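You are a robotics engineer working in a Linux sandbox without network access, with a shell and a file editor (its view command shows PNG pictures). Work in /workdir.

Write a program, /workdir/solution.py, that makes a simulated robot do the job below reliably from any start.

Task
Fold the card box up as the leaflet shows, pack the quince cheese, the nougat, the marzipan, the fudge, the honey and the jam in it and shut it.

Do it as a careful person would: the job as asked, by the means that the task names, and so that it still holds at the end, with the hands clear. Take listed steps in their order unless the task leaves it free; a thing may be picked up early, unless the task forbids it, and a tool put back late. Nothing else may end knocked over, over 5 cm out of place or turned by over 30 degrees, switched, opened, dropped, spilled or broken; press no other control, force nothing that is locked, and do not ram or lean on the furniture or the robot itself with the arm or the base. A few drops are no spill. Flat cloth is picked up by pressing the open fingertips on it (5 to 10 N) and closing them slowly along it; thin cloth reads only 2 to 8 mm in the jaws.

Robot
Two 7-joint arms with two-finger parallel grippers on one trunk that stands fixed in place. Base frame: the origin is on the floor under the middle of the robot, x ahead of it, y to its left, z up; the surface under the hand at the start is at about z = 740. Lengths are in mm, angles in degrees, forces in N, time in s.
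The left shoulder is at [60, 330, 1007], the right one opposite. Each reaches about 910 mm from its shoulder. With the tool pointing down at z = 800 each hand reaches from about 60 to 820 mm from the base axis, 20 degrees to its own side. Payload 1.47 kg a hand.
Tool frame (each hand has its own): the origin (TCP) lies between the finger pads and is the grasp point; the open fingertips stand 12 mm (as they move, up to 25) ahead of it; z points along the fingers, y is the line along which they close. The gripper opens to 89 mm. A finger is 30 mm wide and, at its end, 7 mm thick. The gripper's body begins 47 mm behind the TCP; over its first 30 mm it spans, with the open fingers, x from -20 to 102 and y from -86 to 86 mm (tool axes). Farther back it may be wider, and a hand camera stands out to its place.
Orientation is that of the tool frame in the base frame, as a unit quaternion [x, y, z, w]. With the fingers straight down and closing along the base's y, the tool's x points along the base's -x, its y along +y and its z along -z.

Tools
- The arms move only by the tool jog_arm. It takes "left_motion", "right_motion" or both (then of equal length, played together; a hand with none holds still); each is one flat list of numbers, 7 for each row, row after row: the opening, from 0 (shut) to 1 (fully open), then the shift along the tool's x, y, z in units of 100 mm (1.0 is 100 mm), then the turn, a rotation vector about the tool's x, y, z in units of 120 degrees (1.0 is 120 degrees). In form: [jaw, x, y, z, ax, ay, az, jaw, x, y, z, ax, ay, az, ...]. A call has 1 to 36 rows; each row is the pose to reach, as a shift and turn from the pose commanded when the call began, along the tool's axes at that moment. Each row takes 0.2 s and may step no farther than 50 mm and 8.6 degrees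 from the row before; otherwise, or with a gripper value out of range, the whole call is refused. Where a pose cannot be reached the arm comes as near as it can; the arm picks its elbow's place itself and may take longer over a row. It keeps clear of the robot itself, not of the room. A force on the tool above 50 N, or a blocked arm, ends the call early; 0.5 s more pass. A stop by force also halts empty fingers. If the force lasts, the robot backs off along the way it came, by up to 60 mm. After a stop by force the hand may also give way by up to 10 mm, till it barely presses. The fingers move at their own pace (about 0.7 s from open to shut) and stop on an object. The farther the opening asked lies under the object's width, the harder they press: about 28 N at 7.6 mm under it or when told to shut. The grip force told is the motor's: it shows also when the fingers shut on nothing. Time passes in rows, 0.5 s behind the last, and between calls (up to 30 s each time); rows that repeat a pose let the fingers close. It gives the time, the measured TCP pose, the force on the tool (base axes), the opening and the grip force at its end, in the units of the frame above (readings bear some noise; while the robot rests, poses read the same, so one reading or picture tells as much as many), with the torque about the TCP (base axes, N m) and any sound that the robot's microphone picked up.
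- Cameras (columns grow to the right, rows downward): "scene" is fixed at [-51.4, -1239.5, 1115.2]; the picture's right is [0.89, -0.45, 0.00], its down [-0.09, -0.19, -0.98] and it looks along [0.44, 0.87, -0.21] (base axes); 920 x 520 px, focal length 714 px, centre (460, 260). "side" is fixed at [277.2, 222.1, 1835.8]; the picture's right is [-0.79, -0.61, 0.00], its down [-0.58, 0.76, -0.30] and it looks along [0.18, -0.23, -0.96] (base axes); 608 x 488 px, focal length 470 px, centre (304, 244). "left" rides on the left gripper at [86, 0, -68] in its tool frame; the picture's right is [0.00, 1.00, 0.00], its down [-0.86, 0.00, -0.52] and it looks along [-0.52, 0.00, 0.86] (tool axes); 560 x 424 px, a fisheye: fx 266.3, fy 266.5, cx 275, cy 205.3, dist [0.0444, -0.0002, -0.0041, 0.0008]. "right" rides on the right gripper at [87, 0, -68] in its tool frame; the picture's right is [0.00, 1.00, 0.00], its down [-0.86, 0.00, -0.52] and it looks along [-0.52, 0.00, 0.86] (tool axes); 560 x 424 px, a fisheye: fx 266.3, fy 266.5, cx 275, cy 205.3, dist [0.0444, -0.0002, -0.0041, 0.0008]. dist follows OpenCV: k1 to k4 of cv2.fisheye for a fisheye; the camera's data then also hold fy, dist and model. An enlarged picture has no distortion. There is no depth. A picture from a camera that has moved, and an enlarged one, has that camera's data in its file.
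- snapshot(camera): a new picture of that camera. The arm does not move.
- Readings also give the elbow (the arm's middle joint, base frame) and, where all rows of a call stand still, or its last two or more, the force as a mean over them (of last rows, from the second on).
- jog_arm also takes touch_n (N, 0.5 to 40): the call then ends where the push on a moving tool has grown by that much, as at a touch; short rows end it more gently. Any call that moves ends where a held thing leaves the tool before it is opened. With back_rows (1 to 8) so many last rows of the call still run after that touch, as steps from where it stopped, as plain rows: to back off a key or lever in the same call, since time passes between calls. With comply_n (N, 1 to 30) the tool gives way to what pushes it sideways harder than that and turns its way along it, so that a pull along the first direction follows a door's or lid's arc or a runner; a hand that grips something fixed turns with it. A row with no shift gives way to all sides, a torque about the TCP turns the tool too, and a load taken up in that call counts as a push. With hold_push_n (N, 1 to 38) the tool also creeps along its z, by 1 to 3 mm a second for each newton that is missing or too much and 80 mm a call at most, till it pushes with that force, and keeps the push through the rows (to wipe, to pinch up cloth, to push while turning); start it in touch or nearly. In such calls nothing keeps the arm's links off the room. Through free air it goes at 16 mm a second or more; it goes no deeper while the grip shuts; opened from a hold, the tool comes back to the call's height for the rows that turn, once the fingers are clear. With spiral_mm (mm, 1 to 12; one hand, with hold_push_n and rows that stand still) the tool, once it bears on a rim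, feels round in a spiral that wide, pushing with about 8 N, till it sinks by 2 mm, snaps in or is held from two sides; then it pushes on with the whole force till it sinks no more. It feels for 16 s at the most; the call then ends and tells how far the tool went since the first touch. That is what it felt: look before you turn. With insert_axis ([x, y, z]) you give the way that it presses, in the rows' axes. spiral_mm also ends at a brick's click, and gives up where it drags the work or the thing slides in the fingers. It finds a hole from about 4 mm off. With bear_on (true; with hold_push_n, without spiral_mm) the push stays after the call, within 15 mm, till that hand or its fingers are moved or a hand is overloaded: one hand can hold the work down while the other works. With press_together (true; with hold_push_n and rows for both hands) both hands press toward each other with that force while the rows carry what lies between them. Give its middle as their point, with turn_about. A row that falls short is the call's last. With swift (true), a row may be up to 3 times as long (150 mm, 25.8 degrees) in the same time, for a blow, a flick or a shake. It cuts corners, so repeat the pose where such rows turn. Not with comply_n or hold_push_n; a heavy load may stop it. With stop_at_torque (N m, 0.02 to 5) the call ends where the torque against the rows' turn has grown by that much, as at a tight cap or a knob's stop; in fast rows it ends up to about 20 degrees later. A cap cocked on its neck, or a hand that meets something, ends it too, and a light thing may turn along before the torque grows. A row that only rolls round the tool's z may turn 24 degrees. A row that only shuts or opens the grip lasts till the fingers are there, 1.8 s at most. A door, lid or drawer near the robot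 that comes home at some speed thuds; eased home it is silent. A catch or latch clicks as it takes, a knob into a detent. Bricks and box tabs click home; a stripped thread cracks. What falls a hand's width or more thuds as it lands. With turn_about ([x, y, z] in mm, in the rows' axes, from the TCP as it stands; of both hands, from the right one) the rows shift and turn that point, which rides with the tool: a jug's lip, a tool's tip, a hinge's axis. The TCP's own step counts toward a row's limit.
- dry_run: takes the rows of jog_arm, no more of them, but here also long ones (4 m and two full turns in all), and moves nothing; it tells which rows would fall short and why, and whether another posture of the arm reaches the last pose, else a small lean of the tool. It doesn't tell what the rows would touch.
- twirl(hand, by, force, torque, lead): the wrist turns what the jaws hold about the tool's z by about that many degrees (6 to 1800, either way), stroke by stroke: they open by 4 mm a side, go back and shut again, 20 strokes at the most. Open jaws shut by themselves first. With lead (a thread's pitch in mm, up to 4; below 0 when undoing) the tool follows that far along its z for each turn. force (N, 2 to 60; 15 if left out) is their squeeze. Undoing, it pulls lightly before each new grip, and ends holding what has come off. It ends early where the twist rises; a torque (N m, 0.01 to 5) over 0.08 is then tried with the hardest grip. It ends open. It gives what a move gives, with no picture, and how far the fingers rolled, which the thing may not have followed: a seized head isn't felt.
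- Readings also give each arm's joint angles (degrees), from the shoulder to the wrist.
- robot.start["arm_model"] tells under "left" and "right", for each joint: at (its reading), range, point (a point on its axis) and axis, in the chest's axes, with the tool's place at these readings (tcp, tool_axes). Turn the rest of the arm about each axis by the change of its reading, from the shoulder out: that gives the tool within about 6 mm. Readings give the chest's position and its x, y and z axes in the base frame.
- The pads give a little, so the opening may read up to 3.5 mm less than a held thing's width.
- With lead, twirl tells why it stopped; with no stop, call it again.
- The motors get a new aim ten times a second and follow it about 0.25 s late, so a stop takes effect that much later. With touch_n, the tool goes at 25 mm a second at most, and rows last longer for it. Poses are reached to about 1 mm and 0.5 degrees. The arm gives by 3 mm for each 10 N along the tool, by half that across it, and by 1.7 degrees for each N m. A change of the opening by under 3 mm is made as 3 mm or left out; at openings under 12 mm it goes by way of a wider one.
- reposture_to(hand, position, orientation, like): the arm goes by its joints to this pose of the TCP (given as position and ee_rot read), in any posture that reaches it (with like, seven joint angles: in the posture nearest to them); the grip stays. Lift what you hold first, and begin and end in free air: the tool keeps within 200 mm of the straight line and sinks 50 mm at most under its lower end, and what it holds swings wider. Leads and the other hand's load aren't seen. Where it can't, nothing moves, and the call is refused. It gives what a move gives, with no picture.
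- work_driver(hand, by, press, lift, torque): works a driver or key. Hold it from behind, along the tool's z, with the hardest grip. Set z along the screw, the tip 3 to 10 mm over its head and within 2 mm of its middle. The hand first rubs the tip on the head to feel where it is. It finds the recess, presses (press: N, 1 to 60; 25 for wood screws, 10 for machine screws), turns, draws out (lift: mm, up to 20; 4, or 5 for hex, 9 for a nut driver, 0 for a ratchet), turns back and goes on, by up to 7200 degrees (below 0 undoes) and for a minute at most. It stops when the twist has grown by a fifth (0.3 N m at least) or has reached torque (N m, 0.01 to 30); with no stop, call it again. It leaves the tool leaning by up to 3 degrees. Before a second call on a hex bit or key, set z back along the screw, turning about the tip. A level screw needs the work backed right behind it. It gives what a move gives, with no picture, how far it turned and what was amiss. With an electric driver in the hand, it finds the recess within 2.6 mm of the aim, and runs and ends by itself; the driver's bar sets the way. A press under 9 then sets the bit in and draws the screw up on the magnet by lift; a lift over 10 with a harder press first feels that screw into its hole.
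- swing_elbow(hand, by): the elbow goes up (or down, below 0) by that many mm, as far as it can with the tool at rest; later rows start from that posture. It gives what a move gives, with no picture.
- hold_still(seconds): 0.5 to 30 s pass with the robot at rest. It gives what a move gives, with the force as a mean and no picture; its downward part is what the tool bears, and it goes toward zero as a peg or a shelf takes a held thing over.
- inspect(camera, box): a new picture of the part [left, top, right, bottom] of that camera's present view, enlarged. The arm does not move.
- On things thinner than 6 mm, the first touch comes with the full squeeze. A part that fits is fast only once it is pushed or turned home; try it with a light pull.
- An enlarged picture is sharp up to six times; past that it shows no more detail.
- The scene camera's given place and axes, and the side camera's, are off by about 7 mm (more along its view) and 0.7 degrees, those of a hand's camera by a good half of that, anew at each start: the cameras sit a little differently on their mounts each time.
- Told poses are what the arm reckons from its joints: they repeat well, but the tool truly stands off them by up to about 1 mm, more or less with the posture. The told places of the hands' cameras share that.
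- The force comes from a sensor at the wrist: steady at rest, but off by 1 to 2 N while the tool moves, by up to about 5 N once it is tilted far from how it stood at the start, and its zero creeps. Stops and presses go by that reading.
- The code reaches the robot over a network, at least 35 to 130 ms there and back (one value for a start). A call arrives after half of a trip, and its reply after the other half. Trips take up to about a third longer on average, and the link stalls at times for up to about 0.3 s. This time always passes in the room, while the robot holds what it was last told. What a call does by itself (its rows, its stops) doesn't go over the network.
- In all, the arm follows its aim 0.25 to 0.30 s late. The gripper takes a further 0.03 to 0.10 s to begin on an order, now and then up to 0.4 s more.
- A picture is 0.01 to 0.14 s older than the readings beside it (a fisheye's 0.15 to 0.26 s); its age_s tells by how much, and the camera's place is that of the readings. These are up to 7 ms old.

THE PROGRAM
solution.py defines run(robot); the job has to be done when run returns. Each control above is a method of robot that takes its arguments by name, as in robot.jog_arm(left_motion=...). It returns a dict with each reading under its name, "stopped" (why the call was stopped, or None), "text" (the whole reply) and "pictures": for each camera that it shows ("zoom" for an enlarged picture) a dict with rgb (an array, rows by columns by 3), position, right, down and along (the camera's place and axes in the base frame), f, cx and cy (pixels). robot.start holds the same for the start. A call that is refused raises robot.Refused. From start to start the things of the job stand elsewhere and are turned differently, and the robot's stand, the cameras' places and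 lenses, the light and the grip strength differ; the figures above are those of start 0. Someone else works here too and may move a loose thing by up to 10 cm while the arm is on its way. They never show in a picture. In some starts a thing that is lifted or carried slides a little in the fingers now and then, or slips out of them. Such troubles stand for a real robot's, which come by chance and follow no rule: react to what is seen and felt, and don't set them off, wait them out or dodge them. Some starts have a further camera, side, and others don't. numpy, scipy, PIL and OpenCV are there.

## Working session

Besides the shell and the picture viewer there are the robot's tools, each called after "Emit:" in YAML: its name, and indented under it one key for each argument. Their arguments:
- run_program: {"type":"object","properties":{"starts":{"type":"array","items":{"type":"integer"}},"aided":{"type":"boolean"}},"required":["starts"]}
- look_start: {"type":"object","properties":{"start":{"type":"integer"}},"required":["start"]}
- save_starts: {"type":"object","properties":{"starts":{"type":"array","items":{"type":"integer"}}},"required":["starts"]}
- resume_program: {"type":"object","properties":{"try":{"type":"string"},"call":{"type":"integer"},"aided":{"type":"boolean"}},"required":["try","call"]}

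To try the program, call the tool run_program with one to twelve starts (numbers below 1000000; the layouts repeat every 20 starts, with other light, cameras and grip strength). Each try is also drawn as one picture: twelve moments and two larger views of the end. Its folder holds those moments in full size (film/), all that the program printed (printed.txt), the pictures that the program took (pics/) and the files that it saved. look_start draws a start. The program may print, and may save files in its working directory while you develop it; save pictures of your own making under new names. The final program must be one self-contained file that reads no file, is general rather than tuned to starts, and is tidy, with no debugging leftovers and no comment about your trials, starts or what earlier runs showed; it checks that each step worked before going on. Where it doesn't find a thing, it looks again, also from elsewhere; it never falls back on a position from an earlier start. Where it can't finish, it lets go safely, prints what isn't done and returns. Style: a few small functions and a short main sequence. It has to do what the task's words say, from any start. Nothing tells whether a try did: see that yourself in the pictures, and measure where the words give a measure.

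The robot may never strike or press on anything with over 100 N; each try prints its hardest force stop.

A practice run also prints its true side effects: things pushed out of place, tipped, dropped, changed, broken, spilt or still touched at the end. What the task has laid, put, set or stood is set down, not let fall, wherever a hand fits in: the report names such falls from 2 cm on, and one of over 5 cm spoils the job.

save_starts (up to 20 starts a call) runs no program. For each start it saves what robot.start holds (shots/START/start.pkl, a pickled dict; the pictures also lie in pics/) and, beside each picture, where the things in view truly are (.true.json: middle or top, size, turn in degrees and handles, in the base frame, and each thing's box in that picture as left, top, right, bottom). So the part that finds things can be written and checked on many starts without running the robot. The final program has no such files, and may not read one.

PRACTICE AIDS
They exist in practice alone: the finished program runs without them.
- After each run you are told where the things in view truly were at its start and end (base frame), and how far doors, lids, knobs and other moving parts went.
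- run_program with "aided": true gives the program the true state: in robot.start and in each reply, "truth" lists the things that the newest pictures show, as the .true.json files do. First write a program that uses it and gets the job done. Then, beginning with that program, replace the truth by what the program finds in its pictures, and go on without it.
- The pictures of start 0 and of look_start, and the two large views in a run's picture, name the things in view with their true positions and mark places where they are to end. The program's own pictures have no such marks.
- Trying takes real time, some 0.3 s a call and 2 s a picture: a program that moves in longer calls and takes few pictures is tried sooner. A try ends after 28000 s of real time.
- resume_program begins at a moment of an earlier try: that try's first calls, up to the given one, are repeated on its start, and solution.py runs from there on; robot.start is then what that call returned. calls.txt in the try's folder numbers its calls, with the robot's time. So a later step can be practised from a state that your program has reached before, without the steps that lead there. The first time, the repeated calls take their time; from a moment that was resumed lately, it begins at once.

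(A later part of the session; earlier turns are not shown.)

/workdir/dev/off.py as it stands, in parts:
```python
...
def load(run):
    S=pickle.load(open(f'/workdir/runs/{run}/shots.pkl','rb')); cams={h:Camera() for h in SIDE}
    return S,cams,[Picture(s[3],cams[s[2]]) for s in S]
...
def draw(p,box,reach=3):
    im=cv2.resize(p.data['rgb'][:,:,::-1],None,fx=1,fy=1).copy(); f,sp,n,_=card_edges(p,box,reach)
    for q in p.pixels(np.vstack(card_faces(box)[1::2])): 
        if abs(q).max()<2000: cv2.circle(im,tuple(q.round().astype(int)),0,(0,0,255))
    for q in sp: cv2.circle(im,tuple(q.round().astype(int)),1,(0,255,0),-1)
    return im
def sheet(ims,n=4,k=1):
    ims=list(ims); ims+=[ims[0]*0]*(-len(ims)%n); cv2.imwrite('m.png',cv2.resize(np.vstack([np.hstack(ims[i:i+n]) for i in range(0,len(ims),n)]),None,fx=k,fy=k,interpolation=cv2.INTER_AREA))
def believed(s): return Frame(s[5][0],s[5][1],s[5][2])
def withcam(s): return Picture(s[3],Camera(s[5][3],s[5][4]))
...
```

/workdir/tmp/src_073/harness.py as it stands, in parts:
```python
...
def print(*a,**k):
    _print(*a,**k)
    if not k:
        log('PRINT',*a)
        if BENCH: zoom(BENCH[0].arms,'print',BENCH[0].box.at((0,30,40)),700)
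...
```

```bash
cd /workdir; cut -c1-200 runs/077_start44/log.txt
```

```text
LOOK #4 0.92 box(397.3,19.7,739.6)y-91.4 err(-2.3,-0.3) bw=35 lid=8
#5 t1134 shut_lid:1310 T | (397,22)y-91 bw=37 Lbe=97 Lw=59 Ls=89 lid=5 flap=97 Rw=62 Rs=90 | L:w0 R:w0 
#6 t1136 shut_lid:1310 T | (397,22)y-91 Rbe=95 | L:w0 R:w0 
#7 t1138 shut_lid:1311 | (397,22)y-91  | L:w55 R:F(-2,-0,-1)w56 
#8 t1139 shut_lid:1312 | (397,20)y-91  | L:w55 R:F(-2,-0,-0)w56 
#9 t1143 shut_lid:1313 | (397,21)y-91 TILT1 Lw=99 lid=10 Rw=99 | L:e(1,5,1)F(1,8,-2)w37 R:e(0,-4,1)F(-1,-7,0)w36 
#10 t1146 shut_lid:1315 | (395,20)y-91 lid=69 Rw=104 | L:e(0,3,1)F(0,6,-0)w43 R:e(-0,-3,0)F(-2,-7,1)w40 
#11 t1148 shut_lid:1317 | (395,20)y-91 Lw=88 Rw=88 | L:w66 R:w66 
#12 t1150 shut_lid:1318 | (395,20)y-91 lid=89 | L:w74 R:w74 
#13 t1151 shut_lid:1319 | (395,20)y-91  | L:w74 R:w74 
#14 t1153 rest:615 | (395,20)y-91 wt=90 | L:w74 R:w74 
#16 t1158 rest:616 | (395,20)y-91 fw=89 iw=89 | L:w0 R:w74 
#16 t1158 rest:616 T | (395,20)y-91  | L:w0 R:w74 
#17 t1159 rest:615 | (395,20)y-91  | L:w0 R:w74 
#19 t1163 rest:616 | (395,20)y-91  | L:w0 R:w0 
#19 t1163 rest:616 T | (395,20)y-91  | L:w0 R:w0 
LOOK #23 0.83 box(394.5,18.3,739.6)y-91.6 err(-1.7,0.4) Rw=90/88 Lw=90/88 bw=90 lid=89/89
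#24 t1172 press_lid:1331 T | (395,20)y-91  | L:w0 R:w0 
#25 t1173 press_lid:1332 | (395,20)y-91  | L:w0 R:w0 
#26 t1174 press_lid:1333 | (395,20)y-91  | L:w0 R:w0 
#27 t1176 rest:615 | (395,20)y-91  | L:w0 R:w0 
#28 t1180 rest:616 T | (395,20)y-91  | L:w0 R:w0 
```

```bash
cd /workdir; dev/mk dev; cp -r src tmp/src_078
```

```text
(no output)
```

Emit:
run_program:
  starts: [22,43,67,28,50,32]
  aided: true

```text
start 22: the program ran to its end; ended at 1189 s after 585 calls; force stops 0; side effects: none; picture: runs/078_start22/film.png
truly, at the start (base frame, mm): card box middle [510.0, -69.0, 741.0], turned 15.0 degrees; quince cheese middle [429.0, 369.0, 750.0], turned -123.0 degrees; card box inside top [509.0, -68.0, 743.0], turned 15.0 degrees; nougat middle [565.0, 368.0, 749.0], turned 92.0 degrees; marzipan middle [627.0, 270.0, 749.0], turned -1.0 degrees; fudge middle [400.0, -345.0, 750.0], turned -82.0 degrees; honey middle [742.0, -269.0, 751.0], turned -52.0 degrees; jam middle [534.0, -356.0, 751.0], turned -4.0 degrees; card box lid middle [451.0, 152.0, 741.0], turned to 0.0 degrees (shut 90.0, open 0.0); card box lid flap middle [424.0, 256.0, 741.0], turned to 0.0 degrees (shut 90.0, open 0.0); card box left lid wing middle [332.0, 124.0, 741.0], turned to 0.0 degrees (shut 90.0, open 0.0); card box back wall middle [480.0, 44.0, 741.0], turned to -0.0 degrees (shut 90.0, open 0.0); card box right lid wing middle [568.0, 187.0, 741.0], turned to 0.0 degrees (shut 90.0, open 0.0); card box left back ear middle [352.0, 10.0, 741.0], turned to 0.0 degrees (shut 90.0, open 0.0); card box left front ear middle [412.0, -217.0, 741.0], turned to -0.0 degrees (shut 90.0, open 0.0); card box right back ear middle [608.0, 77.0,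 741.0], turned to 0.0 degrees (shut 90.0, open 0.0)
truly, at the end (base frame, mm): card box middle [428.0, 21.0, 741.0], turned -91.0 degrees; quince cheese middle [475.0, -30.0, 753.0], turned 179.0 degrees; card box inside top [429.0, 21.0, 743.0], turned -91.0 degrees; nougat middle [469.0, 28.0, 752.0], turned -91.0 degrees; marzipan middle [471.0, 78.0, 752.0], turned -91.0 degrees; fudge middle [392.0, 83.0, 753.0], turned 0.0 degrees; honey middle [390.0, 19.0, 754.0], turned -22.0 degrees; jam middle [391.0, -37.0, 754.0], turned -19.0 degrees; card box left lid wing middle [430.0, 124.0, 773.0], turned to 87.8 degrees (shut 90.0, open 0.0); card box left side middle [429.0, 128.0, 767.0], turned to 89.2 degrees (shut 90.0, open 0.0); card box right lid wing middle [427.0, -82.0, 773.0], turned to 87.9 degrees (shut 90.0, open 0.0); card box right side middle [426.0, -86.0, 767.0], turned to 89.6 degrees (shut 90.0, open 0.0); card box left back ear middle [513.0, 98.0, 767.0], turned to 97.4 degrees (shut 90.0, open 0.0); card box left front ear middle [340.0, 100.0, 767.0], turned to 89.6 degrees (shut 90.0, open 0.0); card box lid middle [432.0, 21.0, 792.0], turned to 89.4 degrees (shut 90.0, open 0.0); card box right back ear middle [512.0, -59.0, 767.0], turned to 95.0 degrees (shut 90.0, open 0.0)
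truly, parts that move: card box lid turns from 90 (shut) to 0 (open) degrees: 0 at the start, -1 to 89.4 on the way, 89.4 at the end; card box lid flap turns from 90 (shut) to 0 (open) degrees: 0 at the start, 0 to 162.7 on the way, 96 at the end; card box left lid wing turns from 90 (shut) to 0 (open) degrees: 0 at the start, 0 to 111.2 on the way, 87.8 at the end; card box back wall turns from 90 (shut) to 0 (open) degrees: -0 at the start, -0.1 to 36.9 on the way, 36.9 at the end; card box right lid wing turns from 90 (shut) to 0 (open) degrees: 0 at the start, 0 to 110.4 on the way, 87.9 at the end; card box left back ear turns from 90 (shut) to 0 (open) degrees: 0 at the start, -24.4 to 164.2 on the way, 97.4 at the end; card box left front ear turns from 90 (shut) to 0 (open) degrees: -0 at the start, -24.4 to 147.7 on the way, 89.6 at the end; card box right back ear turns from 90 (shut) to 0 (open) degrees: 0 at the start, -27.7 to 160.5 on the way, 95 at the end
Interrupted: the nougat was not gripped squarely
The box is folded, packed and shut.

start 43: the program ran to its end; ended at 1064 s after 547 calls; force stops 0; side effects: none; picture: runs/078_start43/film.png
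truly, at the start (base frame, mm): card box middle [413.0, 46.0, 741.0], turned 16.0 degrees; quince cheese middle [435.0, 457.0, 750.0], turned 11.0 degrees; card box inside top [413.0, 47.0, 743.0], turned 16.0 degrees; nougat middle [324.0, 459.0, 749.0], turned -148.0 degrees; marzipan middle [567.0, 424.0, 749.0], turned 69.0 degrees; fudge middle [319.0, -278.0, 750.0], turned -174.0 degrees; honey middle [462.0, -315.0, 751.0], turned 126.0 degrees; jam middle [548.0, -261.0, 751.0], turned -87.0 degrees; card box front wall middle [446.0, -67.0, 741.0], turned to -0.0 degrees (shut 90.0, open 0.0); card box left front ear middle [320.0, -104.0, 741.0], turned to -0.0 degrees (shut 90.0, open 0.0); card box wall top middle [454.0, -95.0, 741.0], turned to -0.0 degrees (shut 90.0, open 0.0); card box inner wall middle [462.0, -122.0, 741.0], turned to -0.0 degrees (shut 90.0, open 0.0); card box left side middle [286.0, 9.0, 741.0], turned to 0.0 degrees (shut 90.0, open 0.0); card box right front ear middle [573.0, -30.0, 741.0], turned to -0.0 degrees (shut 90.0, open 0.0); card box right side middle [540.0, 83.0, 741.0], turned to 0.0 degrees (shut 90.0, open 0.0); card box back wall middle [380.0, 158.0, 741.0], turned to -0.0 degrees (shut 90.0, open 0.0)
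truly, at the end (base frame, mm): card box middle [313.0, 20.0, 741.0], turned -91.0 degrees; quince cheese middle [360.0, -30.0, 753.0], turned -180.0 degrees; card box inside top [315.0, 20.0, 743.0], turned -91.0 degrees; nougat middle [353.0, 28.0, 752.0], turned 90.0 degrees; marzipan middle [354.0, 78.0, 752.0], turned -90.0 degrees; fudge middle [276.0, 82.0, 753.0], turned -1.0 degrees; card box left lid wing middle [315.0, 123.0, 773.0], turned to 87.8 degrees (shut 90.0, open 0.0); card box left side middle [314.0, 127.0, 767.0], turned to 89.2 degrees (shut 90.0, open 0.0); card box right lid wing middle [313.0, -82.0, 773.0], turned to 87.9 degrees (shut 90.0, open 0.0); card box right side middle [312.0, -86.0, 767.0], turned to 89.7 degrees (shut 90.0, open 0.0); card box left back ear middle [399.0, 98.0, 767.0], turned to 96.3 degrees (shut 90.0, open 0.0); card box left front ear middle [226.0, 99.0, 767.0], turned to 89.6 degrees (shut 90.0, open 0.0); card box lid middle [317.0, 20.0, 793.0], turned to 89.2 degrees (shut 90.0, open 0.0); card box right back ear middle [396.0, -59.0, 767.0], turned to 97.6 degrees (shut 90.0, open 0.0); card box right front ear middle [224.0, -56.0, 767.0], turned to 89.6 degrees (shut 90.0, open 0.0); card box wall top middle [224.0, 21.0, 793.0], turned to 88.8 degrees (shut 90.0, open 0.0)
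truly, parts that move: card box front wall turns from 90 (shut) to 0 (open) degrees: -0 at the start, -0 to 90.3 on the way, 89.4 at the end; card box left front ear turns from 90 (shut) to 0 (open) degrees: -0 at the start, -25.8 to 147 on the way, 89.6 at the end; card box wall top turns from 90 (shut) to 0 (open) degrees: -0 at the start, -0 to 118 on the way, 88.8 at the end; card box inner wall turns from 90 (shut) to 0 (open) degrees: -0 at the start, -0 to 108.2 on the way, 90.4 at the end; card box left side turns from 90 (shut) to 0 (open) degrees: 0 at the start, 0 to 145.7 on the way, 89.2 at the end; card box right front ear turns from 90 (shut) to 0 (open) degrees: -0 at the start, -27 to 148.2 on the way, 89.6 at the end; card box right side turns from 90 (shut) to 0 (open) degrees: 0 at the start, 0 to 146 on the way, 89.7 at the end; card box back wall turns from 90 (shut) to 0 (open) degrees: -0 at the start, -0.1 to 37.7 on the way, 37.7 at the end
The box is folded, packed and shut.

start 67: the program ran to its end; ended at 1128 s after 556 calls; force stops 0; side effects: none; picture: runs/078_start67/film.png
truly, at the start (base frame, mm): card box middle [411.0, -52.0, 741.0], turned -8.0 degrees; quince cheese middle [295.0, 506.0, 750.0], turned -124.0 degrees; card box inside top [411.0, -50.0, 743.0], turned -8.0 degrees; nougat middle [461.0, 490.0, 749.0], turned -170.0 degrees; marzipan middle [502.0, 400.0, 749.0], turned -53.0 degrees; fudge middle [283.0, -290.0, 750.0], turned 90.0 degrees; honey middle [613.0, -118.0, 751.0], turned -36.0 degrees; jam middle [386.0, -316.0, 751.0], turned -168.0 degrees; card box front wall middle [395.0, -168.0, 741.0], turned to -0.0 degrees (shut 90.0, open 0.0); card box right side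 middle [542.0, -69.0, 741.0], turned to 0.0 degrees (shut 90.0, open 0.0); card box wall top middle [391.0, -196.0, 741.0], turned to -0.0 degrees (shut 90.0, open 0.0); card box right front ear middle [526.0, -186.0, 741.0], turned to -0.0 degrees (shut 90.0, open 0.0); card box inner wall middle [387.0, -224.0, 741.0], turned to -0.0 degrees (shut 90.0, open 0.0); card box back wall middle [427.0, 65.0, 741.0], turned to -0.0 degrees (shut 90.0, open 0.0); card box right back ear middle [557.0, 46.0, 741.0], turned to 0.0 degrees (shut 90.0, open 0.0); card box left side middle [280.0, -34.0, 741.0], turned to 0.0 degrees (shut 90.0, open 0.0)
truly, at the end (base frame, mm): card box middle [391.0, 23.0, 741.0], turned -91.0 degrees; quince cheese middle [436.0, -28.0, 753.0], turned 0.0 degrees; card box inside top [392.0, 23.0, 743.0], turned -91.0 degrees; nougat middle [430.0, 29.0, 752.0], turned 89.0 degrees; marzipan middle [431.0, 80.0, 752.0], turned -91.0 degrees; fudge middle [354.0, 85.0, 753.0], turned 180.0 degrees; honey middle [351.0, 21.0, 754.0], turned -21.0 degrees; jam middle [352.0, -38.0, 754.0], turned 162.0 degrees; card box left lid wing middle [393.0, 125.0, 772.0], turned to 87.9 degrees (shut 90.0, open 0.0); card box left side middle [392.0, 129.0, 767.0], turned to 89.5 degrees (shut 90.0, open 0.0); card box right lid wing middle [390.0, -80.0, 772.0], turned to 88.0 degrees (shut 90.0, open 0.0); card box right side middle [389.0, -84.0, 767.0], turned to 90.0 degrees (shut 90.0, open 0.0); card box left front ear middle [303.0, 101.0, 767.0], turned to 89.6 degrees (shut 90.0, open 0.0); card box left back ear middle [477.0, 100.0, 767.0], turned to 96.6 degrees (shut 90.0, open 0.0); card box lid middle [395.0, 23.0, 792.0], turned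 to 89.6 degrees (shut 90.0, open 0.0); card box right back ear middle [474.0, -57.0, 767.0], turned to 97.4 degrees (shut 90.0, open 0.0)
truly, parts that move: card box front wall turns from 90 (shut) to 0 (open) degrees: -0 at the start, -0 to 90.3 on the way, 89.4 at the end; card box right side turns from 90 (shut) to 0 (open) degrees: 0 at the start, 0 to 146.8 on the way, 90 at the end; card box wall top turns from 90 (shut) to 0 (open) degrees: -0 at the start, -0 to 118.1 on the way, 89.7 at the end; card box right front ear turns from 90 (shut) to 0 (open) degrees: -0 at the start, -27.9 to 147.3 on the way, 89.6 at the end; card box inner wall turns from 90 (shut) to 0 (open) degrees: -0 at the start, -0 to 108.6 on the way, 89.5 at the end; card box back wall turns from 90 (shut) to 0 (open) degrees: -0 at the start, -0.1 to 79.6 on the way, 79.6 at the end; card box right back ear turns from 90 (shut) to 0 (open) degrees: 0 at the start, -27.9 to 164.2 on the way, 97.4 at the end; card box left side turns from 90 (shut) to 0 (open) degrees: 0 at the start, 0 to 144.9 on the way, 89.5 at the end
The box is folded, packed and shut.

start 28: the program ran to its end; ended at 1067 s after 535 calls; force stops 0; side effects: none; picture: runs/078_start28/film.png
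truly, at the start (base frame, mm): card box middle [421.0, -38.0, 741.0], turned 2.0 degrees; quince cheese middle [587.0, 447.0, 750.0], turned -105.0 degrees; card box inside top [421.0, -36.0, 743.0], turned 2.0 degrees; nougat middle [616.0, 122.0, 749.0], turned -125.0 degrees; marzipan middle [631.0, 286.0, 749.0], turned 97.0 degrees; fudge middle [466.0, -391.0, 750.0], turned 60.0 degrees; honey middle [392.0, -335.0, 751.0], turned -176.0 degrees; jam middle [588.0, -306.0, 751.0], turned 172.0 degrees; card box lid middle [413.0, 191.0, 741.0], turned to 0.0 degrees (shut 90.0, open 0.0); card box lid flap middle [409.0, 299.0, 741.0], turned to 0.0 degrees (shut 90.0, open 0.0); card box back wall middle [417.0, 79.0, 741.0], turned to -0.0 degrees (shut 90.0, open 0.0); card box right lid wing middle [535.0, 199.0, 741.0], turned to 0.0 degrees (shut 90.0, open 0.0); card box left lid wing middle [291.0, 191.0, 741.0], turned to 0.0 degrees (shut 90.0, open 0.0); card box right back ear middle [549.0, 83.0, 741.0], turned to 0.0 degrees (shut 90.0, open 0.0); card box inner wall middle [426.0, -212.0, 741.0], turned to -0.0 degrees (shut 90.0, open 0.0); card box left back ear middle [285.0, 74.0, 741.0], turned to 0.0 degrees (shut 90.0, open 0.0)
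truly, at the end (base frame, mm): card box middle [390.0, 21.0, 741.0], turned -90.0 degrees; quince cheese middle [436.0, -28.0, 753.0], turned -179.0 degrees; card box inside top [391.0, 21.0, 743.0], turned -90.0 degrees; nougat middle [430.0, 28.0, 752.0], turned 90.0 degrees; fudge middle [353.0, 83.0, 753.0], turned 180.0 degrees; honey middle [353.0, 18.0, 754.0], turned -101.0 degrees; jam middle [352.0, -39.0, 754.0], turned 142.0 degrees; card box left lid wing middle [391.0, 124.0, 772.0], turned to 87.9 degrees (shut 90.0, open 0.0); card box left side middle [390.0, 128.0, 767.0], turned to 89.6 degrees (shut 90.0, open 0.0); card box right lid wing middle [390.0, -82.0, 772.0], turned to 87.9 degrees (shut 90.0, open 0.0); card box right side middle [389.0, -86.0, 767.0], turned to 89.7 degrees (shut 90.0, open 0.0); card box left back ear middle [475.0, 99.0, 767.0], turned to 97.0 degrees (shut 90.0, open 0.0); card box left front ear middle [302.0, 99.0, 767.0], turned to 89.6 degrees (shut 90.0, open 0.0); card box lid middle [394.0, 21.0, 792.0], turned to 89.4 degrees (shut 90.0, open 0.0); card box right back ear middle [474.0, -58.0, 767.0], turned to 97.0 degrees (shut 90.0, open 0.0); card box right front ear middle [301.0, -56.0, 767.0], turned to 89.6 degrees (shut 90.0, open 0.0)
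truly, parts that move: card box lid turns from 90 (shut) to 0 (open) degrees: 0 at the start, -1.1 to 89.4 on the way, 89.4 at the end; card box lid flap turns from 90 (shut) to 0 (open) degrees: 0 at the start, 0 to 163.6 on the way, 96.8 at the end; card box back wall turns from 90 (shut) to 0 (open) degrees: -0 at the start, -0.1 to 36 on the way, 36 at the end; card box right lid wing turns from 90 (shut) to 0 (open) degrees: 0 at the start, 0 to 118.3 on the way, 87.9 at the end; card box left lid wing turns from 90 (shut) to 0 (open) degrees: 0 at the start, 0 to 112.5 on the way, 87.9 at the end; card box right back ear turns from 90 (shut) to 0 (open) degrees: 0 at the start, -20.8 to 164.3 on the way, 97 at the end; card box inner wall turns from 90 (shut) to 0 (open) degrees: -0 at the start, -0 to 108.1 on the way, 90.1 at the end; card box left back ear turns from 90 (shut) to 0 (open) degrees: 0 at the start, -24.7 to 163.6 on the way, 97 at the end
The box is folded, packed and shut.

start 50: the program ran to its end; ended at 1142 s after 603 calls; force stops 0; side effects: none; picture: runs/078_start50/film.png
truly, at the start (base frame, mm): card box middle [588.0, 40.0, 741.0], turned -1.0 degrees; quince cheese middle [803.0, 413.0, 750.0], turned 116.0 degrees; card box inside top [588.0, 41.0, 743.0], turned -1.0 degrees; nougat middle [600.0, 450.0, 749.0], turned -59.0 degrees; marzipan middle [413.0, 550.0, 749.0], turned 13.0 degrees; fudge middle [434.0, -211.0, 750.0], turned -40.0 degrees; honey middle [472.0, -385.0, 751.0], turned -117.0 degrees; jam middle [553.0, -275.0, 751.0], turned 88.0 degrees; card box left lid wing middle [472.0, 275.0, 741.0], turned to 0.0 degrees (shut 90.0, open 0.0); card box left front ear middle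 [453.0, -75.0, 741.0], turned to -0.0 degrees (shut 90.0, open 0.0); card box left back ear middle [459.0, 160.0, 741.0], turned to 0.0 degrees (shut 90.0, open 0.0); card box lid middle [594.0, 269.0, 741.0], turned to 0.0 degrees (shut 90.0, open 0.0); card box left side middle [456.0, 43.0, 741.0], turned to 0.0 degrees (shut 90.0, open 0.0); card box front wall middle [585.0, -78.0, 741.0], turned to -0.0 degrees (shut 90.0, open 0.0); card box wall top middle [585.0, -107.0, 741.0], turned to -0.0 degrees (shut 90.0, open 0.0); card box back wall middle [591.0, 157.0, 741.0], turned to -0.0 degrees (shut 90.0, open 0.0)
truly, at the end (base frame, mm): card box middle [411.0, 23.0, 741.0], turned -91.0 degrees; quince cheese middle [458.0, -27.0, 753.0], turned -1.0 degrees; card box inside top [413.0, 23.0, 743.0], turned -91.0 degrees; nougat middle [452.0, 29.0, 752.0], turned 89.0 degrees; marzipan middle [450.0, 80.0, 752.0], turned -91.0 degrees; fudge middle [374.0, 85.0, 753.0], turned 0.0 degrees; honey middle [373.0, 21.0, 754.0], turned -43.0 degrees; card box left lid wing middle [413.0, 125.0, 772.0], turned to 88.3 degrees (shut 90.0, open 0.0); card box left side middle [412.0, 129.0, 767.0], turned to 91.5 degrees (shut 90.0, open 0.0); card box right lid wing middle [411.0, -80.0, 772.0], turned to 88.3 degrees (shut 90.0, open 0.0); card box right side middle [410.0, -83.0, 767.0], turned to 91.5 degrees (shut 90.0, open 0.0); card box left front ear middle [323.0, 100.0, 766.0], turned to 89.6 degrees (shut 90.0, open 0.0); card box left back ear middle [497.0, 99.0, 766.0], turned to 96.7 degrees (shut 90.0, open 0.0); card box lid middle [415.0, 23.0, 792.0], turned to 89.4 degrees (shut 90.0, open 0.0); card box right back ear middle [496.0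, -55.0, 766.0], turned to 94.8 degrees (shut 90.0, open 0.0); card box wall top middle [322.0, 24.0, 793.0], turned to 89.0 degrees (shut 90.0, open 0.0)
truly, parts that move: card box left lid wing turns from 90 (shut) to 0 (open) degrees: 0 at the start, 0 to 111.8 on the way, 88.3 at the end; card box left front ear turns from 90 (shut) to 0 (open) degrees: -0 at the start, -23.5 to 147.5 on the way, 89.6 at the end; card box left back ear turns from 90 (shut) to 0 (open) degrees: 0 at the start, -23.5 to 163.6 on the way, 96.7 at the end; card box lid turns from 90 (shut) to 0 (open) degrees: 0 at the start, -0.9 to 89.4 on the way, 89.4 at the end; card box left side turns from 90 (shut) to 0 (open) degrees: 0 at the start, 0 to 144.8 on the way, 91.5 at the end; card box front wall turns from 90 (shut) to 0 (open) degrees: -0 at the start, -0 to 90.5 on the way, 89.5 at the end; card box wall top turns from 90 (shut) to 0 (open) degrees: -0 at the start, -0 to 115.4 on the way, 89 at the end; card box back wall turns from 90 (shut) to 0 (open) degrees: -0 at the start, -0.1 to 90.6 on the way, 90.6 at the end
The box is folded, packed and shut.

start 32: the program ran to its end; ended at 1159 s after 597 calls; force stops 1, the hardest at 50 N; side effects: none; picture: runs/078_start32/film.png
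truly, at the start (base frame, mm): card box middle [454.0, -89.0, 741.0], turned 3.0 degrees; quince cheese middle [453.0, 378.0, 750.0], turned 92.0 degrees; card box inside top [454.0, -88.0, 743.0], turned 3.0 degrees; nougat middle [586.0, 395.0, 749.0], turned -114.0 degrees; marzipan middle [321.0, 329.0, 749.0], turned 149.0 degrees; fudge middle [345.0, -466.0, 750.0], turned 64.0 degrees; honey middle [506.0, -345.0, 751.0], turned 87.0 degrees; jam middle [404.0, -340.0, 751.0], turned 59.0 degrees; card box wall top middle [460.0, -235.0, 741.0], turned to -0.0 degrees (shut 90.0, open 0.0); card box inner wall middle [462.0, -264.0, 741.0], turned to -0.0 degrees (shut 90.0, open 0.0); card box front wall middle [459.0, -206.0, 741.0], turned to -0.0 degrees (shut 90.0, open 0.0); card box lid middle [443.0, 140.0, 741.0], turned to 0.0 degrees (shut 90.0, open 0.0); card box right front ear middle [591.0, -201.0, 741.0], turned to -0.0 degrees (shut 90.0, open 0.0); card box lid flap middle [439.0, 247.0, 741.0], turned to 0.0 degrees (shut 90.0, open 0.0); card box left lid wing middle [321.0, 138.0, 741.0], turned to 0.0 degrees (shut 90.0, open 0.0); card box back wall middle [449.0, 28.0, 741.0], turned to -0.0 degrees (shut 90.0, open 0.0)
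truly, at the end (base frame, mm): card box middle [357.0, 21.0, 741.0], turned -91.0 degrees; quince cheese middle [402.0, -30.0, 753.0], turned -1.0 degrees; card box inside top [359.0, 21.0, 743.0], turned -91.0 degrees; nougat middle [397.0, 27.0, 752.0], turned 89.0 degrees; fudge middle [319.0, 83.0, 753.0], turned 179.0 degrees; honey middle [319.0, 18.0, 754.0], turned 161.0 degrees; jam middle [318.0, -40.0, 754.0], turned 29.0 degrees; card box left lid wing middle [359.0, 123.0, 773.0], turned to 87.8 degrees (shut 90.0, open 0.0); card box left side middle [358.0, 128.0, 767.0], turned to 89.2 degrees (shut 90.0, open 0.0); card box right lid wing middle [357.0, -82.0, 773.0], turned to 87.9 degrees (shut 90.0, open 0.0); card box right side middle [356.0, -86.0, 767.0], turned to 89.7 degrees (shut 90.0, open 0.0); card box left front ear middle [270.0, 99.0, 767.0], turned to 89.6 degrees (shut 90.0, open 0.0); card box left back ear middle [442.0, 98.0, 767.0], turned to 97.8 degrees (shut 90.0, open 0.0); card box lid middle [361.0, 21.0, 793.0], turned to 89.2 degrees (shut 90.0, open 0.0); card box right back ear middle [441.0, -59.0, 767.0], turned to 97.7 degrees (shut 90.0, open 0.0); card box right front ear middle [268.0, -56.0, 767.0], turned to 89.6 degrees (shut 90.0, open 0.0)
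truly, parts that move: card box wall top turns from 90 (shut) to 0 (open) degrees: -0 at the start, -0 to 114.6 on the way, 88.1 at the end; card box inner wall turns from 90 (shut) to 0 (open) degrees: -0 at the start, -0 to 108.6 on the way, 91.1 at the end; card box front wall turns from 90 (shut) to 0 (open) degrees: -0 at the start, -0 to 90.3 on the way, 89.4 at the end; card box lid turns from 90 (shut) to 0 (open) degrees: 0 at the start, -0.9 to 89.2 on the way, 89.2 at the end; card box right front ear turns from 90 (shut) to 0 (open) degrees: -0 at the start, -27.9 to 148.3 on the way, 89.6 at the end; card box lid flap turns from 90 (shut) to 0 (open) degrees: 0 at the start, 0 to 164.7 on the way, 97.1 at the end; card box left lid wing turns from 90 (shut) to 0 (open) degrees: 0 at the start, 0 to 109.3 on the way, 87.8 at the end; card box back wall turns from 90 (shut) to 0 (open) degrees: -0 at the start, -0.1 to 79.3 on the way, 79.3 at the end
Interrupted: stopped in row 2 (right hand): the force on the tool passed its limit at 50 N (the readings are from after the stop); the commanded pose is now the measured one
Interrupted: the jam was not gripped squarely
The box is folded, packed and shut.
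```

```bash
cd /workdir; dev/sum 078
```

```text
== 078_start22
SURVEY 0.91 box(510.6,-69.2,740.0)y14.9 err(-0.5,0.4) 326.0 770.0 (-1.4,-4.4,2.4,0.0,0.1,-0.0) (-2.9,-0.2,-3.9,0.2,0.4,-0.1)
PRINT Interrupted: the nougat was not gripped squarely
PRINT The box is folded, packed and shut.
[0.74 Rs=86][0.69 Ls=81][0.70 Rfe=91][0.74 Lfe=87/83][0.73 wt=72/66][0.76 wt=90/81 fw=92/90 iw=90/98][0.77 Rbe=95][0.79 Lbe=95][0.74 Rw=60][0.73 Lw=52][0.72 flap=134/96][0.74 bw=40 lid=6/6][0.75 bw=35 lid=7][0.74 Rw=90/88 Lw=90/88 bw=87 lid=92/89]
1
#563 t1144 shut_lid:1311 | (430,20)y-91  | L:F(1,1,1)w55 R:w
#569 t1159 shut_lid:1319 | (428,21)y-91  | L:F(1,0,1)w75 R:w
== 078_start28
SURVEY 0.98 box(420.8,-38.5,740.0)y2.0 err(0.2,0.5) 236.0 680.0 (-2.1,-1.0,3.8,-0.1,-0.0,-0.3) (4.7,-2.5,0.5,-0.1,0.1,-0.1)
PRINT The box is folded, packed and shut.
[0.92 Rs=85][0.82 Ls=85][0.87 Rfe=90/82][0.92 Lfe=89/82][0.90 wt=73/66][0.81 wt=90/81 fw=92/90 iw=90/98][0.95 Rbe=95][0.97 Lbe=95][0.97 Rw=65][0.96 Lw=61][0.96 flap=133/97][0.91 bw=34 lid=10/6][0.79 bw=34 lid=7][0.95 Rw=89/88 Lw=91/88 bw=90 lid=89/89]
1
#513 t1024 shut_lid:1311 | (394,21)y-90  | L:w55 R:F(-1,2,-0
#519 t1037 shut_lid:1319 | (390,21)y-90  | L:w75 R:F(-0,2,0)
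== 078_start32
SURVEY 0.98 box(453.6,-90.0,740.0)y2.5 err(0.5,1.0) 236.0 650.0 (0.6,-0.4,12.7,0.2,0.1,0.1) (0.8,1.1,-3.7,0.2,0.0,-0.2)
#218 t420 fold_inner_wall:884 | (439,1)y1 fw=2 iw=10 wt=65 | L:F(-1,1,4)w0 R:F(0,-2,0)w87 stopped in row 2 (right hand): the force on the tool passed its limit 
PRINT Interrupted: stopped in row 2 (right hand): the force on the tool passed its limit at 50 N (the readings are from after the stop); the commanded pose is now the measured one
PRINT Interrupted: the jam was not gripped squarely
PRINT The box is folded, packed and shut.
[0.87 Rs=87][0.78 Ls=86][0.83 Rfe=89/83][0.89 Lfe=86/82][0.90 wt=34/33][0.89 wt=73/65][0.78 wt=90/81 fw=131/90 iw=90/98][0.91 Rbe=95][0.95 Lbe=94][0.96 Rw=66][0.94 Lw=60][0.95 flap=127/98][0.87 bw=41 lid=4/6][0.79 bw=37 lid=6][0.93 Rw=90/88 Lw=90/88 bw=90 lid=89/89]
1
#573 t1116 shut_lid:1311 | (364,22)y-91  | L:F(0,-1,-2)w55 R
#579 t1128 shut_lid:1319 | (357,21)y-91  | L:F(1,-1,-2)w73 R
== 078_start43
SURVEY 0.98 box(414.1,45.4,740.0)y16.5 err(-0.9,0.9) 182.0 602.0 (1.3,-3.8,-8.4,-0.5,0.2,-0.2) (0.3,-0.8,-3.4,0.1,-0.2,-0.4)
PRINT The box is folded, packed and shut.
[0.88 Rs=87][0.80 Ls=85][0.86 Rfe=87][0.90 Lfe=90/82][0.90 wt=71/67][0.88 wt=90/82 fw=91/90 iw=90/98][0.93 Rbe=95/98][0.95 Lbe=94][0.96 Rw=63][0.96 Lw=60][0.96 flap=121/96][0.92 bw=40 lid=5/6][0.82 bw=37 lid=6][0.95 Rw=90/88 Lw=90/88 bw=90 lid=89/88]
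1
#525 t1022 shut_lid:1311 | (315,20)y-91  | L:F(0,-2,-2)w55 R
#531 t1035 shut_lid:1319 | (313,20)y-91  | L:F(0,-2,-0)w76 R
== 078_start50
SURVEY 0.96 box(588.5,39.4,740.0)y-1.4 err(-0.5,0.6) 326.0 752.0 (1.3,0.0,-1.2,-0.2,-0.1,-0.0) (-2.1,1.6,-4.5,-0.4,0.1,-0.3)
PRINT The box is folded, packed and shut.
[0.70 Rs=85][0.68 Ls=78][0.67 Rfe=84/82][0.70 Lfe=82][0.67 wt=72/65][0.73 wt=90/82 fw=92/90 iw=90/97][0.77 Rbe=94][0.77 Lbe=95][0.71 Rw=63][0.72 Lw=52][0.70 flap=121/98][0.55 bw=41 lid=5/6][0.68 bw=34 lid=9][0.77 Rw=90/88 Lw=90/88 bw=86 lid=74/89][0.76 Rw=90/88 Lw=90/88 bw=85 lid=63/89][0.77 Rw=90/88 Lw=90/88 bw=85 lid=80/89]
1
#545 t1041 shut_lid:1311 | (430,23)y-91  | L:e(-0,1,1)w55 R:
#587 t1113 shut_lid:1319 | (411,23)y-91  | L:w75 R:F(1,0,-1)
== 078_start67
SURVEY 0.99 box(410.4,-51.8,740.0)y-7.7 err(0.6,-0.1) 236.0 686.0 (-3.2,0.9,-3.4,-0.2,0.2,-0.2) (0.9,2.2,0.3,0.0,-0.3,0.0)
PRINT The box is folded, packed and shut.
[0.91 Rs=87][0.81 Ls=85][0.84 Rfe=82/82][0.90 Lfe=86/83][0.89 wt=73/67][0.70 wt=90/81 fw=110/90 iw=90/98][0.92 Rbe=96][0.95 Lbe=95][0.97 Rw=62][0.96 Lw=61][0.96 flap=125/98][0.89 bw=41 lid=5/6][0.84 bw=36 lid=6][0.93 Rw=90/88 Lw=90/88 bw=90 lid=90/89]
1
#532 t1082 shut_lid:1311 | (397,22)y-91  | L:e(-1,0,-2)w55 R
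#538 t1096 shut_lid:1319 | (391,23)y-91  | L:w74 R:w76 
```

```bash
cd /workdir; grep -nE "shut_lid|LOOK|press_lid" runs/078_start50/log.txt | tail -36 | cut -c1-200; echo; grep -n -B14 -A3 "passed its" runs/078_start32/log.txt | cut -c1-200 | head -40; for s in 22 32; do grep -B7 -A10 "squarely" runs/078_start$s/log.txt | cut -c1-170; echo; done
```

```text
419:LOOK #515 0.68 box(431.7,23.3,739.8)y-90.5 err(0.3,-0.6)
434:LOOK #533 0.67 box(430.9,22.9,739.8)y-90.8 err(-0.1,-0.9)
439:LOOK #542 0.68 box(428.2,22.9,739.8)y-90.9 err(-0.1,1.8) bw=34 lid=9
440:#543 t1038 shut_lid:1310 T | (430,23)y-91  | L:w0 R:F(1,1,-1)w0 
441:#544 t1039 shut_lid:1310 T | (430,23)y-91  | L:w0 R:F(1,1,-2)w0 
442:#545 t1041 shut_lid:1311 | (430,23)y-91  | L:e(-0,1,1)w55 R:e(1,1,3)F(2,0,0)w55 
443:#546 t1042 shut_lid:1312 | (430,23)y-91  | L:w55 R:F(1,0,-1)w55 
444:#547 t1046 shut_lid:1313 | (430,23)y-91 TILT1 Lw=98 lid=9 Rw=100 | L:e(0,3,-1)F(0,5,-0)w36 R:e(0,-3,-0)F(1,-5,-2)w36 
445:#548 t1050 shut_lid:1315 | (425,23)y-91 Lw=96 lid=65 Rw=102 | L:e(-0,3,0)F(-1,3,1)w43 R:e(-0,-2,0)F(1,-4,-1)w40 
446:#549 t1051 shut_lid:1317 | (425,23)y-91 Lw=87 Rw=88 | L:w66 R:F(1,0,-1)w66 
447:#550 t1054 shut_lid:1318 | (424,23)y-91 lid=89 | L:w76 R:F(2,0,1)w74 
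448:#551 t1055 shut_lid:1319 | (424,23)y-91  | L:w76 R:F(1,0,-1)w73 
455:LOOK #561 0.77 box(420.7,22.8,739.8)y-90.8 err(-0.2,3.3) Rw=90/88 Lw=90/88 bw=86 lid=74/89
456:#562 t1073 shut_lid:1310 T | (424,23)y-91 bw=91 | L:w0 R:F(1,1,-1)w0 
457:#563 t1074 shut_lid:1310 T | (424,23)y-91  | L:w0 R:F(1,0,-1)w0 
458:#564 t1077 shut_lid:1311 | (424,23)y-91  | L:w42 R:F(1,0,-1)w42 
459:#565 t1079 shut_lid:1312 | (424,23)y-91  | L:w42 R:F(1,0,-1)w42 
460:#565 t1079 shut_lid:1313 | (424,23)y-91  | L:w42 R:F(1,0,-1)w42 
461:#566 t1080 shut_lid:1315 | (420,22)y-91 Ls=92 Rs=92 | L:e(5,8,4)F(2,14,6)w47 R:e(4,-8,3)F(4,-14,6)w49 
462:#567 t1082 shut_lid:1317 | (411,23)y-91  | L:w67 R:F(1,0,-1)w66 
463:#568 t1084 shut_lid:1318 | (411,23)y-91  | L:w76 R:w74 
464:#569 t1085 shut_lid:1319 | (411,23)y-91  | L:w76 R:F(1,0,-2)w74 
471:LOOK #579 0.76 box(406.7,22.9,739.8)y-90.5 err(-0.1,4.3) Rw=90/88 Lw=90/88 bw=85 lid=63/89
472:#580 t1103 shut_lid:1310 T | (411,23)y-91  | L:w0 R:F(1,1,-1)w0 
473:#581 t1104 shut_lid:1310 T | (411,23)y-91  | L:w0 R:F(1,0,-1)w0 
474:#582 t1106 shut_lid:1311 | (411,23)y-91  | L:w40 R:F(1,0,-1)w40 
475:#583 t1108 shut_lid:1312 | (411,23)y-91  | L:w40 R:F(1,0,-1)w40 
476:#583 t1108 shut_lid:1313 | (411,23)y-91  | L:w40 R:F(1,0,-1)w40 
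477:#584 t1109 shut_lid:1315 | (411,23)y-91  | L:w43 R:F(1,0,-1)w43 
478:#585 t1110 shut_lid:1317 | (411,23)y-91  | L:w66 R:F(1,0,-2)w66 
479:#586 t1112 shut_lid:1318 | (411,23)y-91  | L:w75 R:w74 
480:#587 t1113 shut_lid:1319 | (411,23)y-91  | L:w75 R:F(1,0,-1)w74 
487:LOOK #597 0.77 box(407.1,23.2,739.8)y-90.5 err(0.1,3.9) Rw=90/88 Lw=90/88 bw=85 lid=80/89
488:#598 t1133 press_lid:1331 T | (411,23)y-91  | L:w0 R:F(1,1,-1)w0 
489:#599 t1134 press_lid:1332 | (411,23)y-91  | L:w0 R:F(1,1,-1)w0 
490:#600 t1136 press_lid:1333 | (411,23)y-91  | L:w0 R:w0 

164-#201 t394 rest:616 T | (438,-6)y1  | L:F(1,-2,29)w0 R:w0 
165-#202 t396 rest:615 | (438,-6)y1  | L:w0 R:w0 
166-#203 t399 rest:616 T | (438,-6)y1  | L:w0 R:w0 
167-LOOK #207 0.89 box(437.5,-6.1,739.9)y1.2 err(0.5,0.1) Lfe=86/82
168-#208 t405 pin_down:765 T | (438,-6)y1  | L:F(0,-1,-1)w0 R:w0 
169-#209 t406 pin_down:766 | (438,-6)y1  | L:F(0,-2,-1)w0 R:w0 
170-#210 t407 pin_down:767 | (438,-6)y1  | L:e(-0,1,-2)F(0,-3,12)w0 R:w0 
171-#211 t408 pin_down:769 | (438,-6)y1  | L:F(-1,-1,20)w0 R:w0 
172-#212 t409 pin_down:771 | (438,-6)y1  | L:F(-1,-2,33)w0 R:w0 
173-#214 t413 approach:808 | (438,-6)y1  | L:F(-1,-2,33)w0 R:w86 
174-#214 t413 approach:808 T | (438,-6)y1  | L:F(-1,-2,33)w0 R:w86 
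175-#215 t414 approach:809 | (438,-6)y1  | L:F(-2,-2,34)w0 R:w86 
176-#216 t416 lift:814 | (438,-5)y1  | L:F(-0,8,31)w0 R:e(0,2,-0)F(3,-19,-1)w89 
177-#217 t419 lift:823 | (438,-5)y1 iw=16 wt=60 | L:F(-0,1,31)w0 R:e(0,-0,5)F(-3,-6,8)w88 
178:#218 t420 fold_inner_wall:884 | (439,1)y1 fw=2 iw=10 wt=65 | L:F(-1,1,4)w0 R:F(0,-2,0)w87 stopped in row 2 (right hand): the force on the tool passed its limit 
179:PRINT Interrupted: stopped in row 2 (right hand): the force on the tool passed its limit at 50 N (the readings are from after the stop); the commanded pose is now the measured one
180-#220 t421 withdraw:622 | (439,1)y1  | L:F(-1,-0,23)w0 R:F(1,-2,1)w87 
181-#221 t422 rest:615 | (439,1)y1 iw=2 | L:F(-1,-1,23)w0 R:w86 
182-#223 t426 rest:616 | (439,1)y1  | L:F(-1,-0,23)w0 R:w0 
#74 t141 find:1112 | (510,-69)y15  | L:w25 R:w0 
#74 t141 find:1112 T | (510,-69)y15  | L:w25 R:w0 
SWEETS #76  nou(565,368)y4e(0,0)-2
GRASP nougat left yaw184 w30 lean0 slack16 aside0 room51 awk-69 (165,408,0)
#77 t145 pick:1134 | (510,-69)y15  | L:w46 R:w0 
#78 t146 pick:1135 | (510,-69)y15  | L:F(-1,0,2)w46 R:w0 stopped in row 1 (left hand): the force on the tool changed by as much
#79 t148 pick:1137 | (510,-69)y15  | L:w26 R:w0 
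PRINT Interrupted: the nougat was not gripped squarely
#81 t150 rest:615 | (510,-69)y15  | L:w26 R:w0 
#83 t154 rest:616 | (510,-69)y15  | L:w0 R:w0 
#83 t154 rest:616 T | (510,-69)y15  | L:w0 R:w0 
#85 t159 find:1112 | (510,-69)y15  | L:w25 R:w0 
#85 t159 find:1112 T | (510,-69)y15  | L:w25 R:w0 
SWEETS #87  nou(519,333)y0e(-1,-1)+0
#88 t162 find:1112 T | (510,-69)y15  | L:w25 R:w0 
SWEETS #90  nou(518,333)y0e(0,-1)+0
GRASP nougat left yaw180 w30 lean0 slack16 aside0 room66 awk-69 (111,387,0)
#91 t165 pick:1134 | (510,-69)y15  | L:w46 R:w0 

#527 t1033 find:1112 | (365,22)y-90  | L:w0 R:w43 
#527 t1033 find:1112 T | (365,22)y-90  | L:w0 R:w43 
SWEETS #529  jam(403,-363)y0e(1,-0)
GRASP jam right yaw285 w48 lean0 slack16 aside0 room253 awk-80 (384,42,0)
#530 t1037 pick:1134 | (365,22)y-90  | L:w0 R:w64 
#531 t1039 pick:1135 | (365,22)y-90  | L:w0 R:w64 
#532 t1041 pick:1137 | (365,22)y-90  | L:w0 R:w43 
PRINT Interrupted: the jam was not gripped squarely
#534 t1042 rest:615 | (365,22)y-90  | L:w0 R:w43 
#536 t1048 rest:616 | (365,22)y-90  | L:w0 R:w0 
#536 t1048 rest:616 T | (365,22)y-90  | L:w0 R:w0 
LOOK #540 0.82 box(364.1,21.9,739.9)y-90.5 err(-0.1,0.9)
#542 t1057 find:1112 | (365,22)y-90  | L:w0 R:w43 
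#542 t1057 find:1112 T | (365,22)y-90  | L:w0 R:w43 
SWEETS #544  jam(499,-340)y0e(0,-0)
#545 t1067 find:1112 T | (365,22)y-90  | L:w0 R:w43 
SWEETS #547  jam(497,-340)y0e(2,-0)
GRASP jam right yaw285 w48 lean0 slack16 aside0 room246 awk-80 (361,137,0)
```

```bash
cd /workdir; cat > tmp/t43.py <<'E'
exec(open('/workdir/dev/off.py').read())
S=pickle.load(open('/workdir/runs/078_start50/shots.pkl','rb'))
ims=[]
for s in S[-6:-2]:
    p=withcam(s); b=believed(s); print(s[0],b.folds)
    ims+=[draw(p,b),np.dstack([p.table*255,p.lit*90,np.clip(p.card,0,1)*255]).astype(np.uint8)]
sheet(ims[:4],2)
E
python3 tmp/t43.py
```

```text
559 {('side', 1): 90, ('side', -1): 90, ('ear', 1, -1): 90, ('ear', -1, -1): 90, 'rim': 90, 'front': 90, 'inner': 90, ('ear', 1, 1): 93, ('ear', -1, 1): 93, ('wing', 1): 90, ('wing', -1): 90, 'flap': 97, 'back': 90, 'lid': 90}
561 {('side', 1): 90, ('side', -1): 90, ('ear', 1, -1): 90, ('ear', -1, -1): 90, 'rim': 90, 'front': 90, 'inner': 90, ('ear', 1, 1): 93, ('ear', -1, 1): 93, ('wing', 1): 90, ('wing', -1): 90, 'flap': 97, 'back': 90, 'lid': 90}
577 {('side', 1): 90, ('side', -1): 90, ('ear', 1, -1): 90, ('ear', -1, -1): 90, 'rim': 90, 'front': 90, 'inner': 90, ('ear', 1, 1): 93, ('ear', -1, 1): 93, ('wing', 1): 90, ('wing', -1): 90, 'flap': 97, 'back': 90, 'lid': 90}
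579 {('side', 1): 90, ('side', -1): 90, ('ear', 1, -1): 90, ('ear', -1, -1): 90, 'rim': 90, 'front': 90, 'inner': 90, ('ear', 1, 1): 93, ('ear', -1, 1): 93, ('wing', 1): 90, ('wing', -1): 90, 'flap': 97, 'back': 90, 'lid': 90}
```

View /workdir/tmp/m.png

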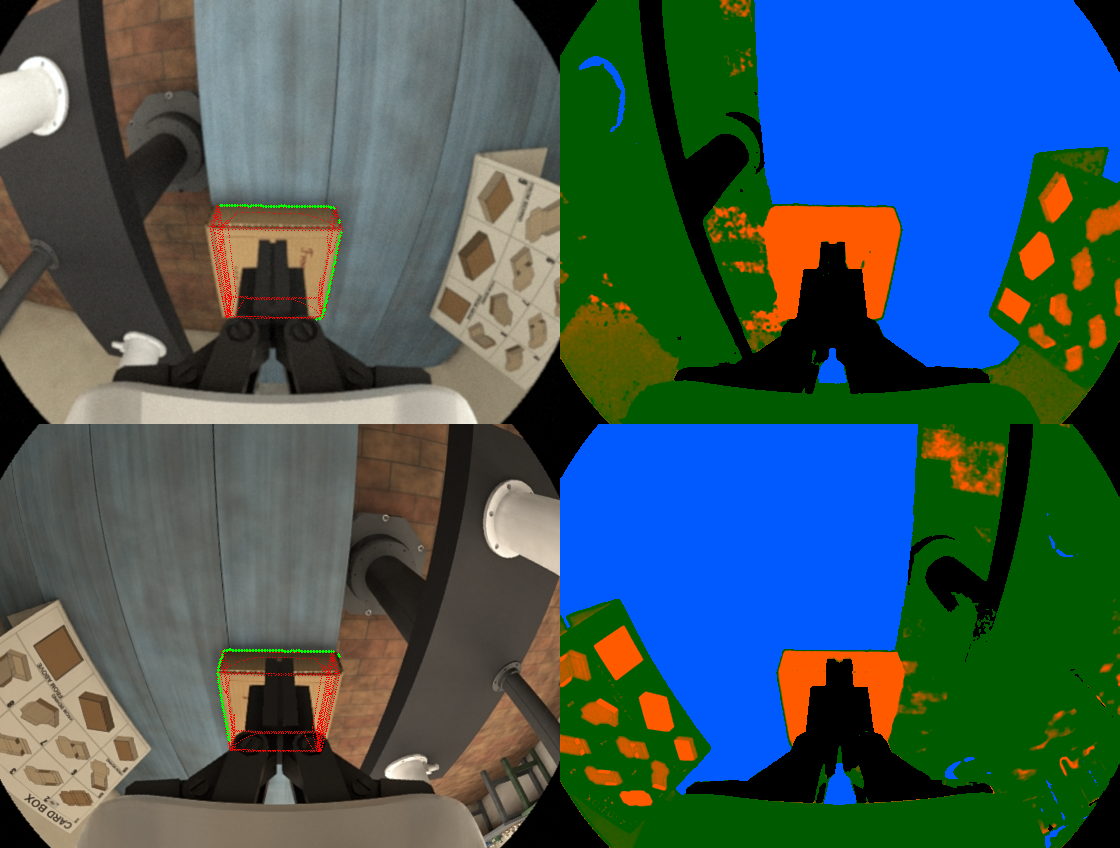

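```bash
cd /workdir; for r in runs/065_* runs/069_* runs/078_*; do echo -n "$(basename $r) "; grep -B1 -A1 -m1 "fold_inner_wall" $r/log.txt | sed -E 's/^#[0-9]+ t[0-9]+ [a-z_]+:[0-9]+ ?W? \| \([^)]*\)y-?[0-9]+//; s/L:[^ ]* //' | cut -c1-60 | tr '\n' ' '; echo; done
```

```text
065_start21 
065_start24  iw=17 wt=57 | R:e(-0,-0,4)F(-3,-7,9)w88   iw=14 wt=115 | R:F(-1,-2,3)w86   iw=11 wt=117 | R:e(-0,2,-0)F(1,-2,3)w86  
065_start29  iw=16 wt=59 | R:e(0,0,4)F(-5,-7,11)w89   iw=13 wt=115 | R:F(-1,-2,3)w87    | R:e(-0,2,-1)F(-1,-1,3)w87  
065_start39  iw=15 wt=60 | R:e(1,0,5)F(-2,-6,9)w88   fw=8 iw=8 wt=64 | R:F(1,-2,-0)w89 stopped in row 3 (right h PRINT Interrupted: stopped in row 3 (right hand): the force  
069_start21  iw=16 wt=56 | R:e(1,-1,4)F(-4,-7,9)w89   iw=14 wt=114 | R:F(-0,-2,3)w88    | R:F(-1,-1,3)w88  
069_start26  iw=16 wt=58 | R:e(1,-0,4)F(-4,-7,9)w88   iw=14 wt=115 | R:e(0,2,1)F(-0,-2,3)w87   wt=117 | R:e(0,2,0)F(0,-2,3)w86  
069_start44  iw=16 wt=58 | R:e(0,-1,4)F(-4,-7,10)w89   iw=14 wt=113 | R:F(-0,-2,3)w87   wt=116 | R:e(0,1,-1)F(-0,-2,3)w87  
069_start45  iw=16 wt=59 | R:e(0,-0,4)F(-3,-6,9)w88   iw=13 wt=115 | R:e(0,2,0)F(1,-1,3)w87    | R:e(0,2,0)F(1,-1,2)w87  
078_start22  iw=15 wt=61 | R:e(-0,-0,3)F(-3,-6,8)w88   fw=5 iw=12 wt=115 | R:F(-0,-4,2)w87   wt=117 | R:F(0,-4,1)w87  
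078_start28  iw=15 wt=62 | R:e(0,0,3)F(-3,-5,8)w88   iw=12 wt=115 | R:F(0,-2,2)w87   wt=117 | R:e(1,1,-1)F(1,-2,2)w87  
078_start32  iw=16 wt=60 | R:e(0,-0,5)F(-3,-6,8)w88   fw=2 iw=10 wt=65 | R:F(0,-2,0)w87 stopped in row 2 (right h PRINT Interrupted: stopped in row 2 (right hand): the force  
078_start43  iw=15 wt=58 | R:e(1,0,5)F(-3,-7,10)w88   iw=12 wt=117 | R:F(0,-2,3)w87    | R:e(0,1,0)F(0,-2,3)w87  
078_start50  iw=17 wt=56 | R:e(0,-0,5)F(-2,-6,9)w88   iw=14 wt=114 | R:F(0,-2,2)w87   wt=115 | R:F(0,-1,2)w86  
078_start67  iw=15 wt=62 | R:e(0,1,4)F(-4,-6,8)w88   iw=12 wt=116 | R:F(1,-3,2)w86   iw=9 wt=118 | R:F(2,-2,2)w86  
```

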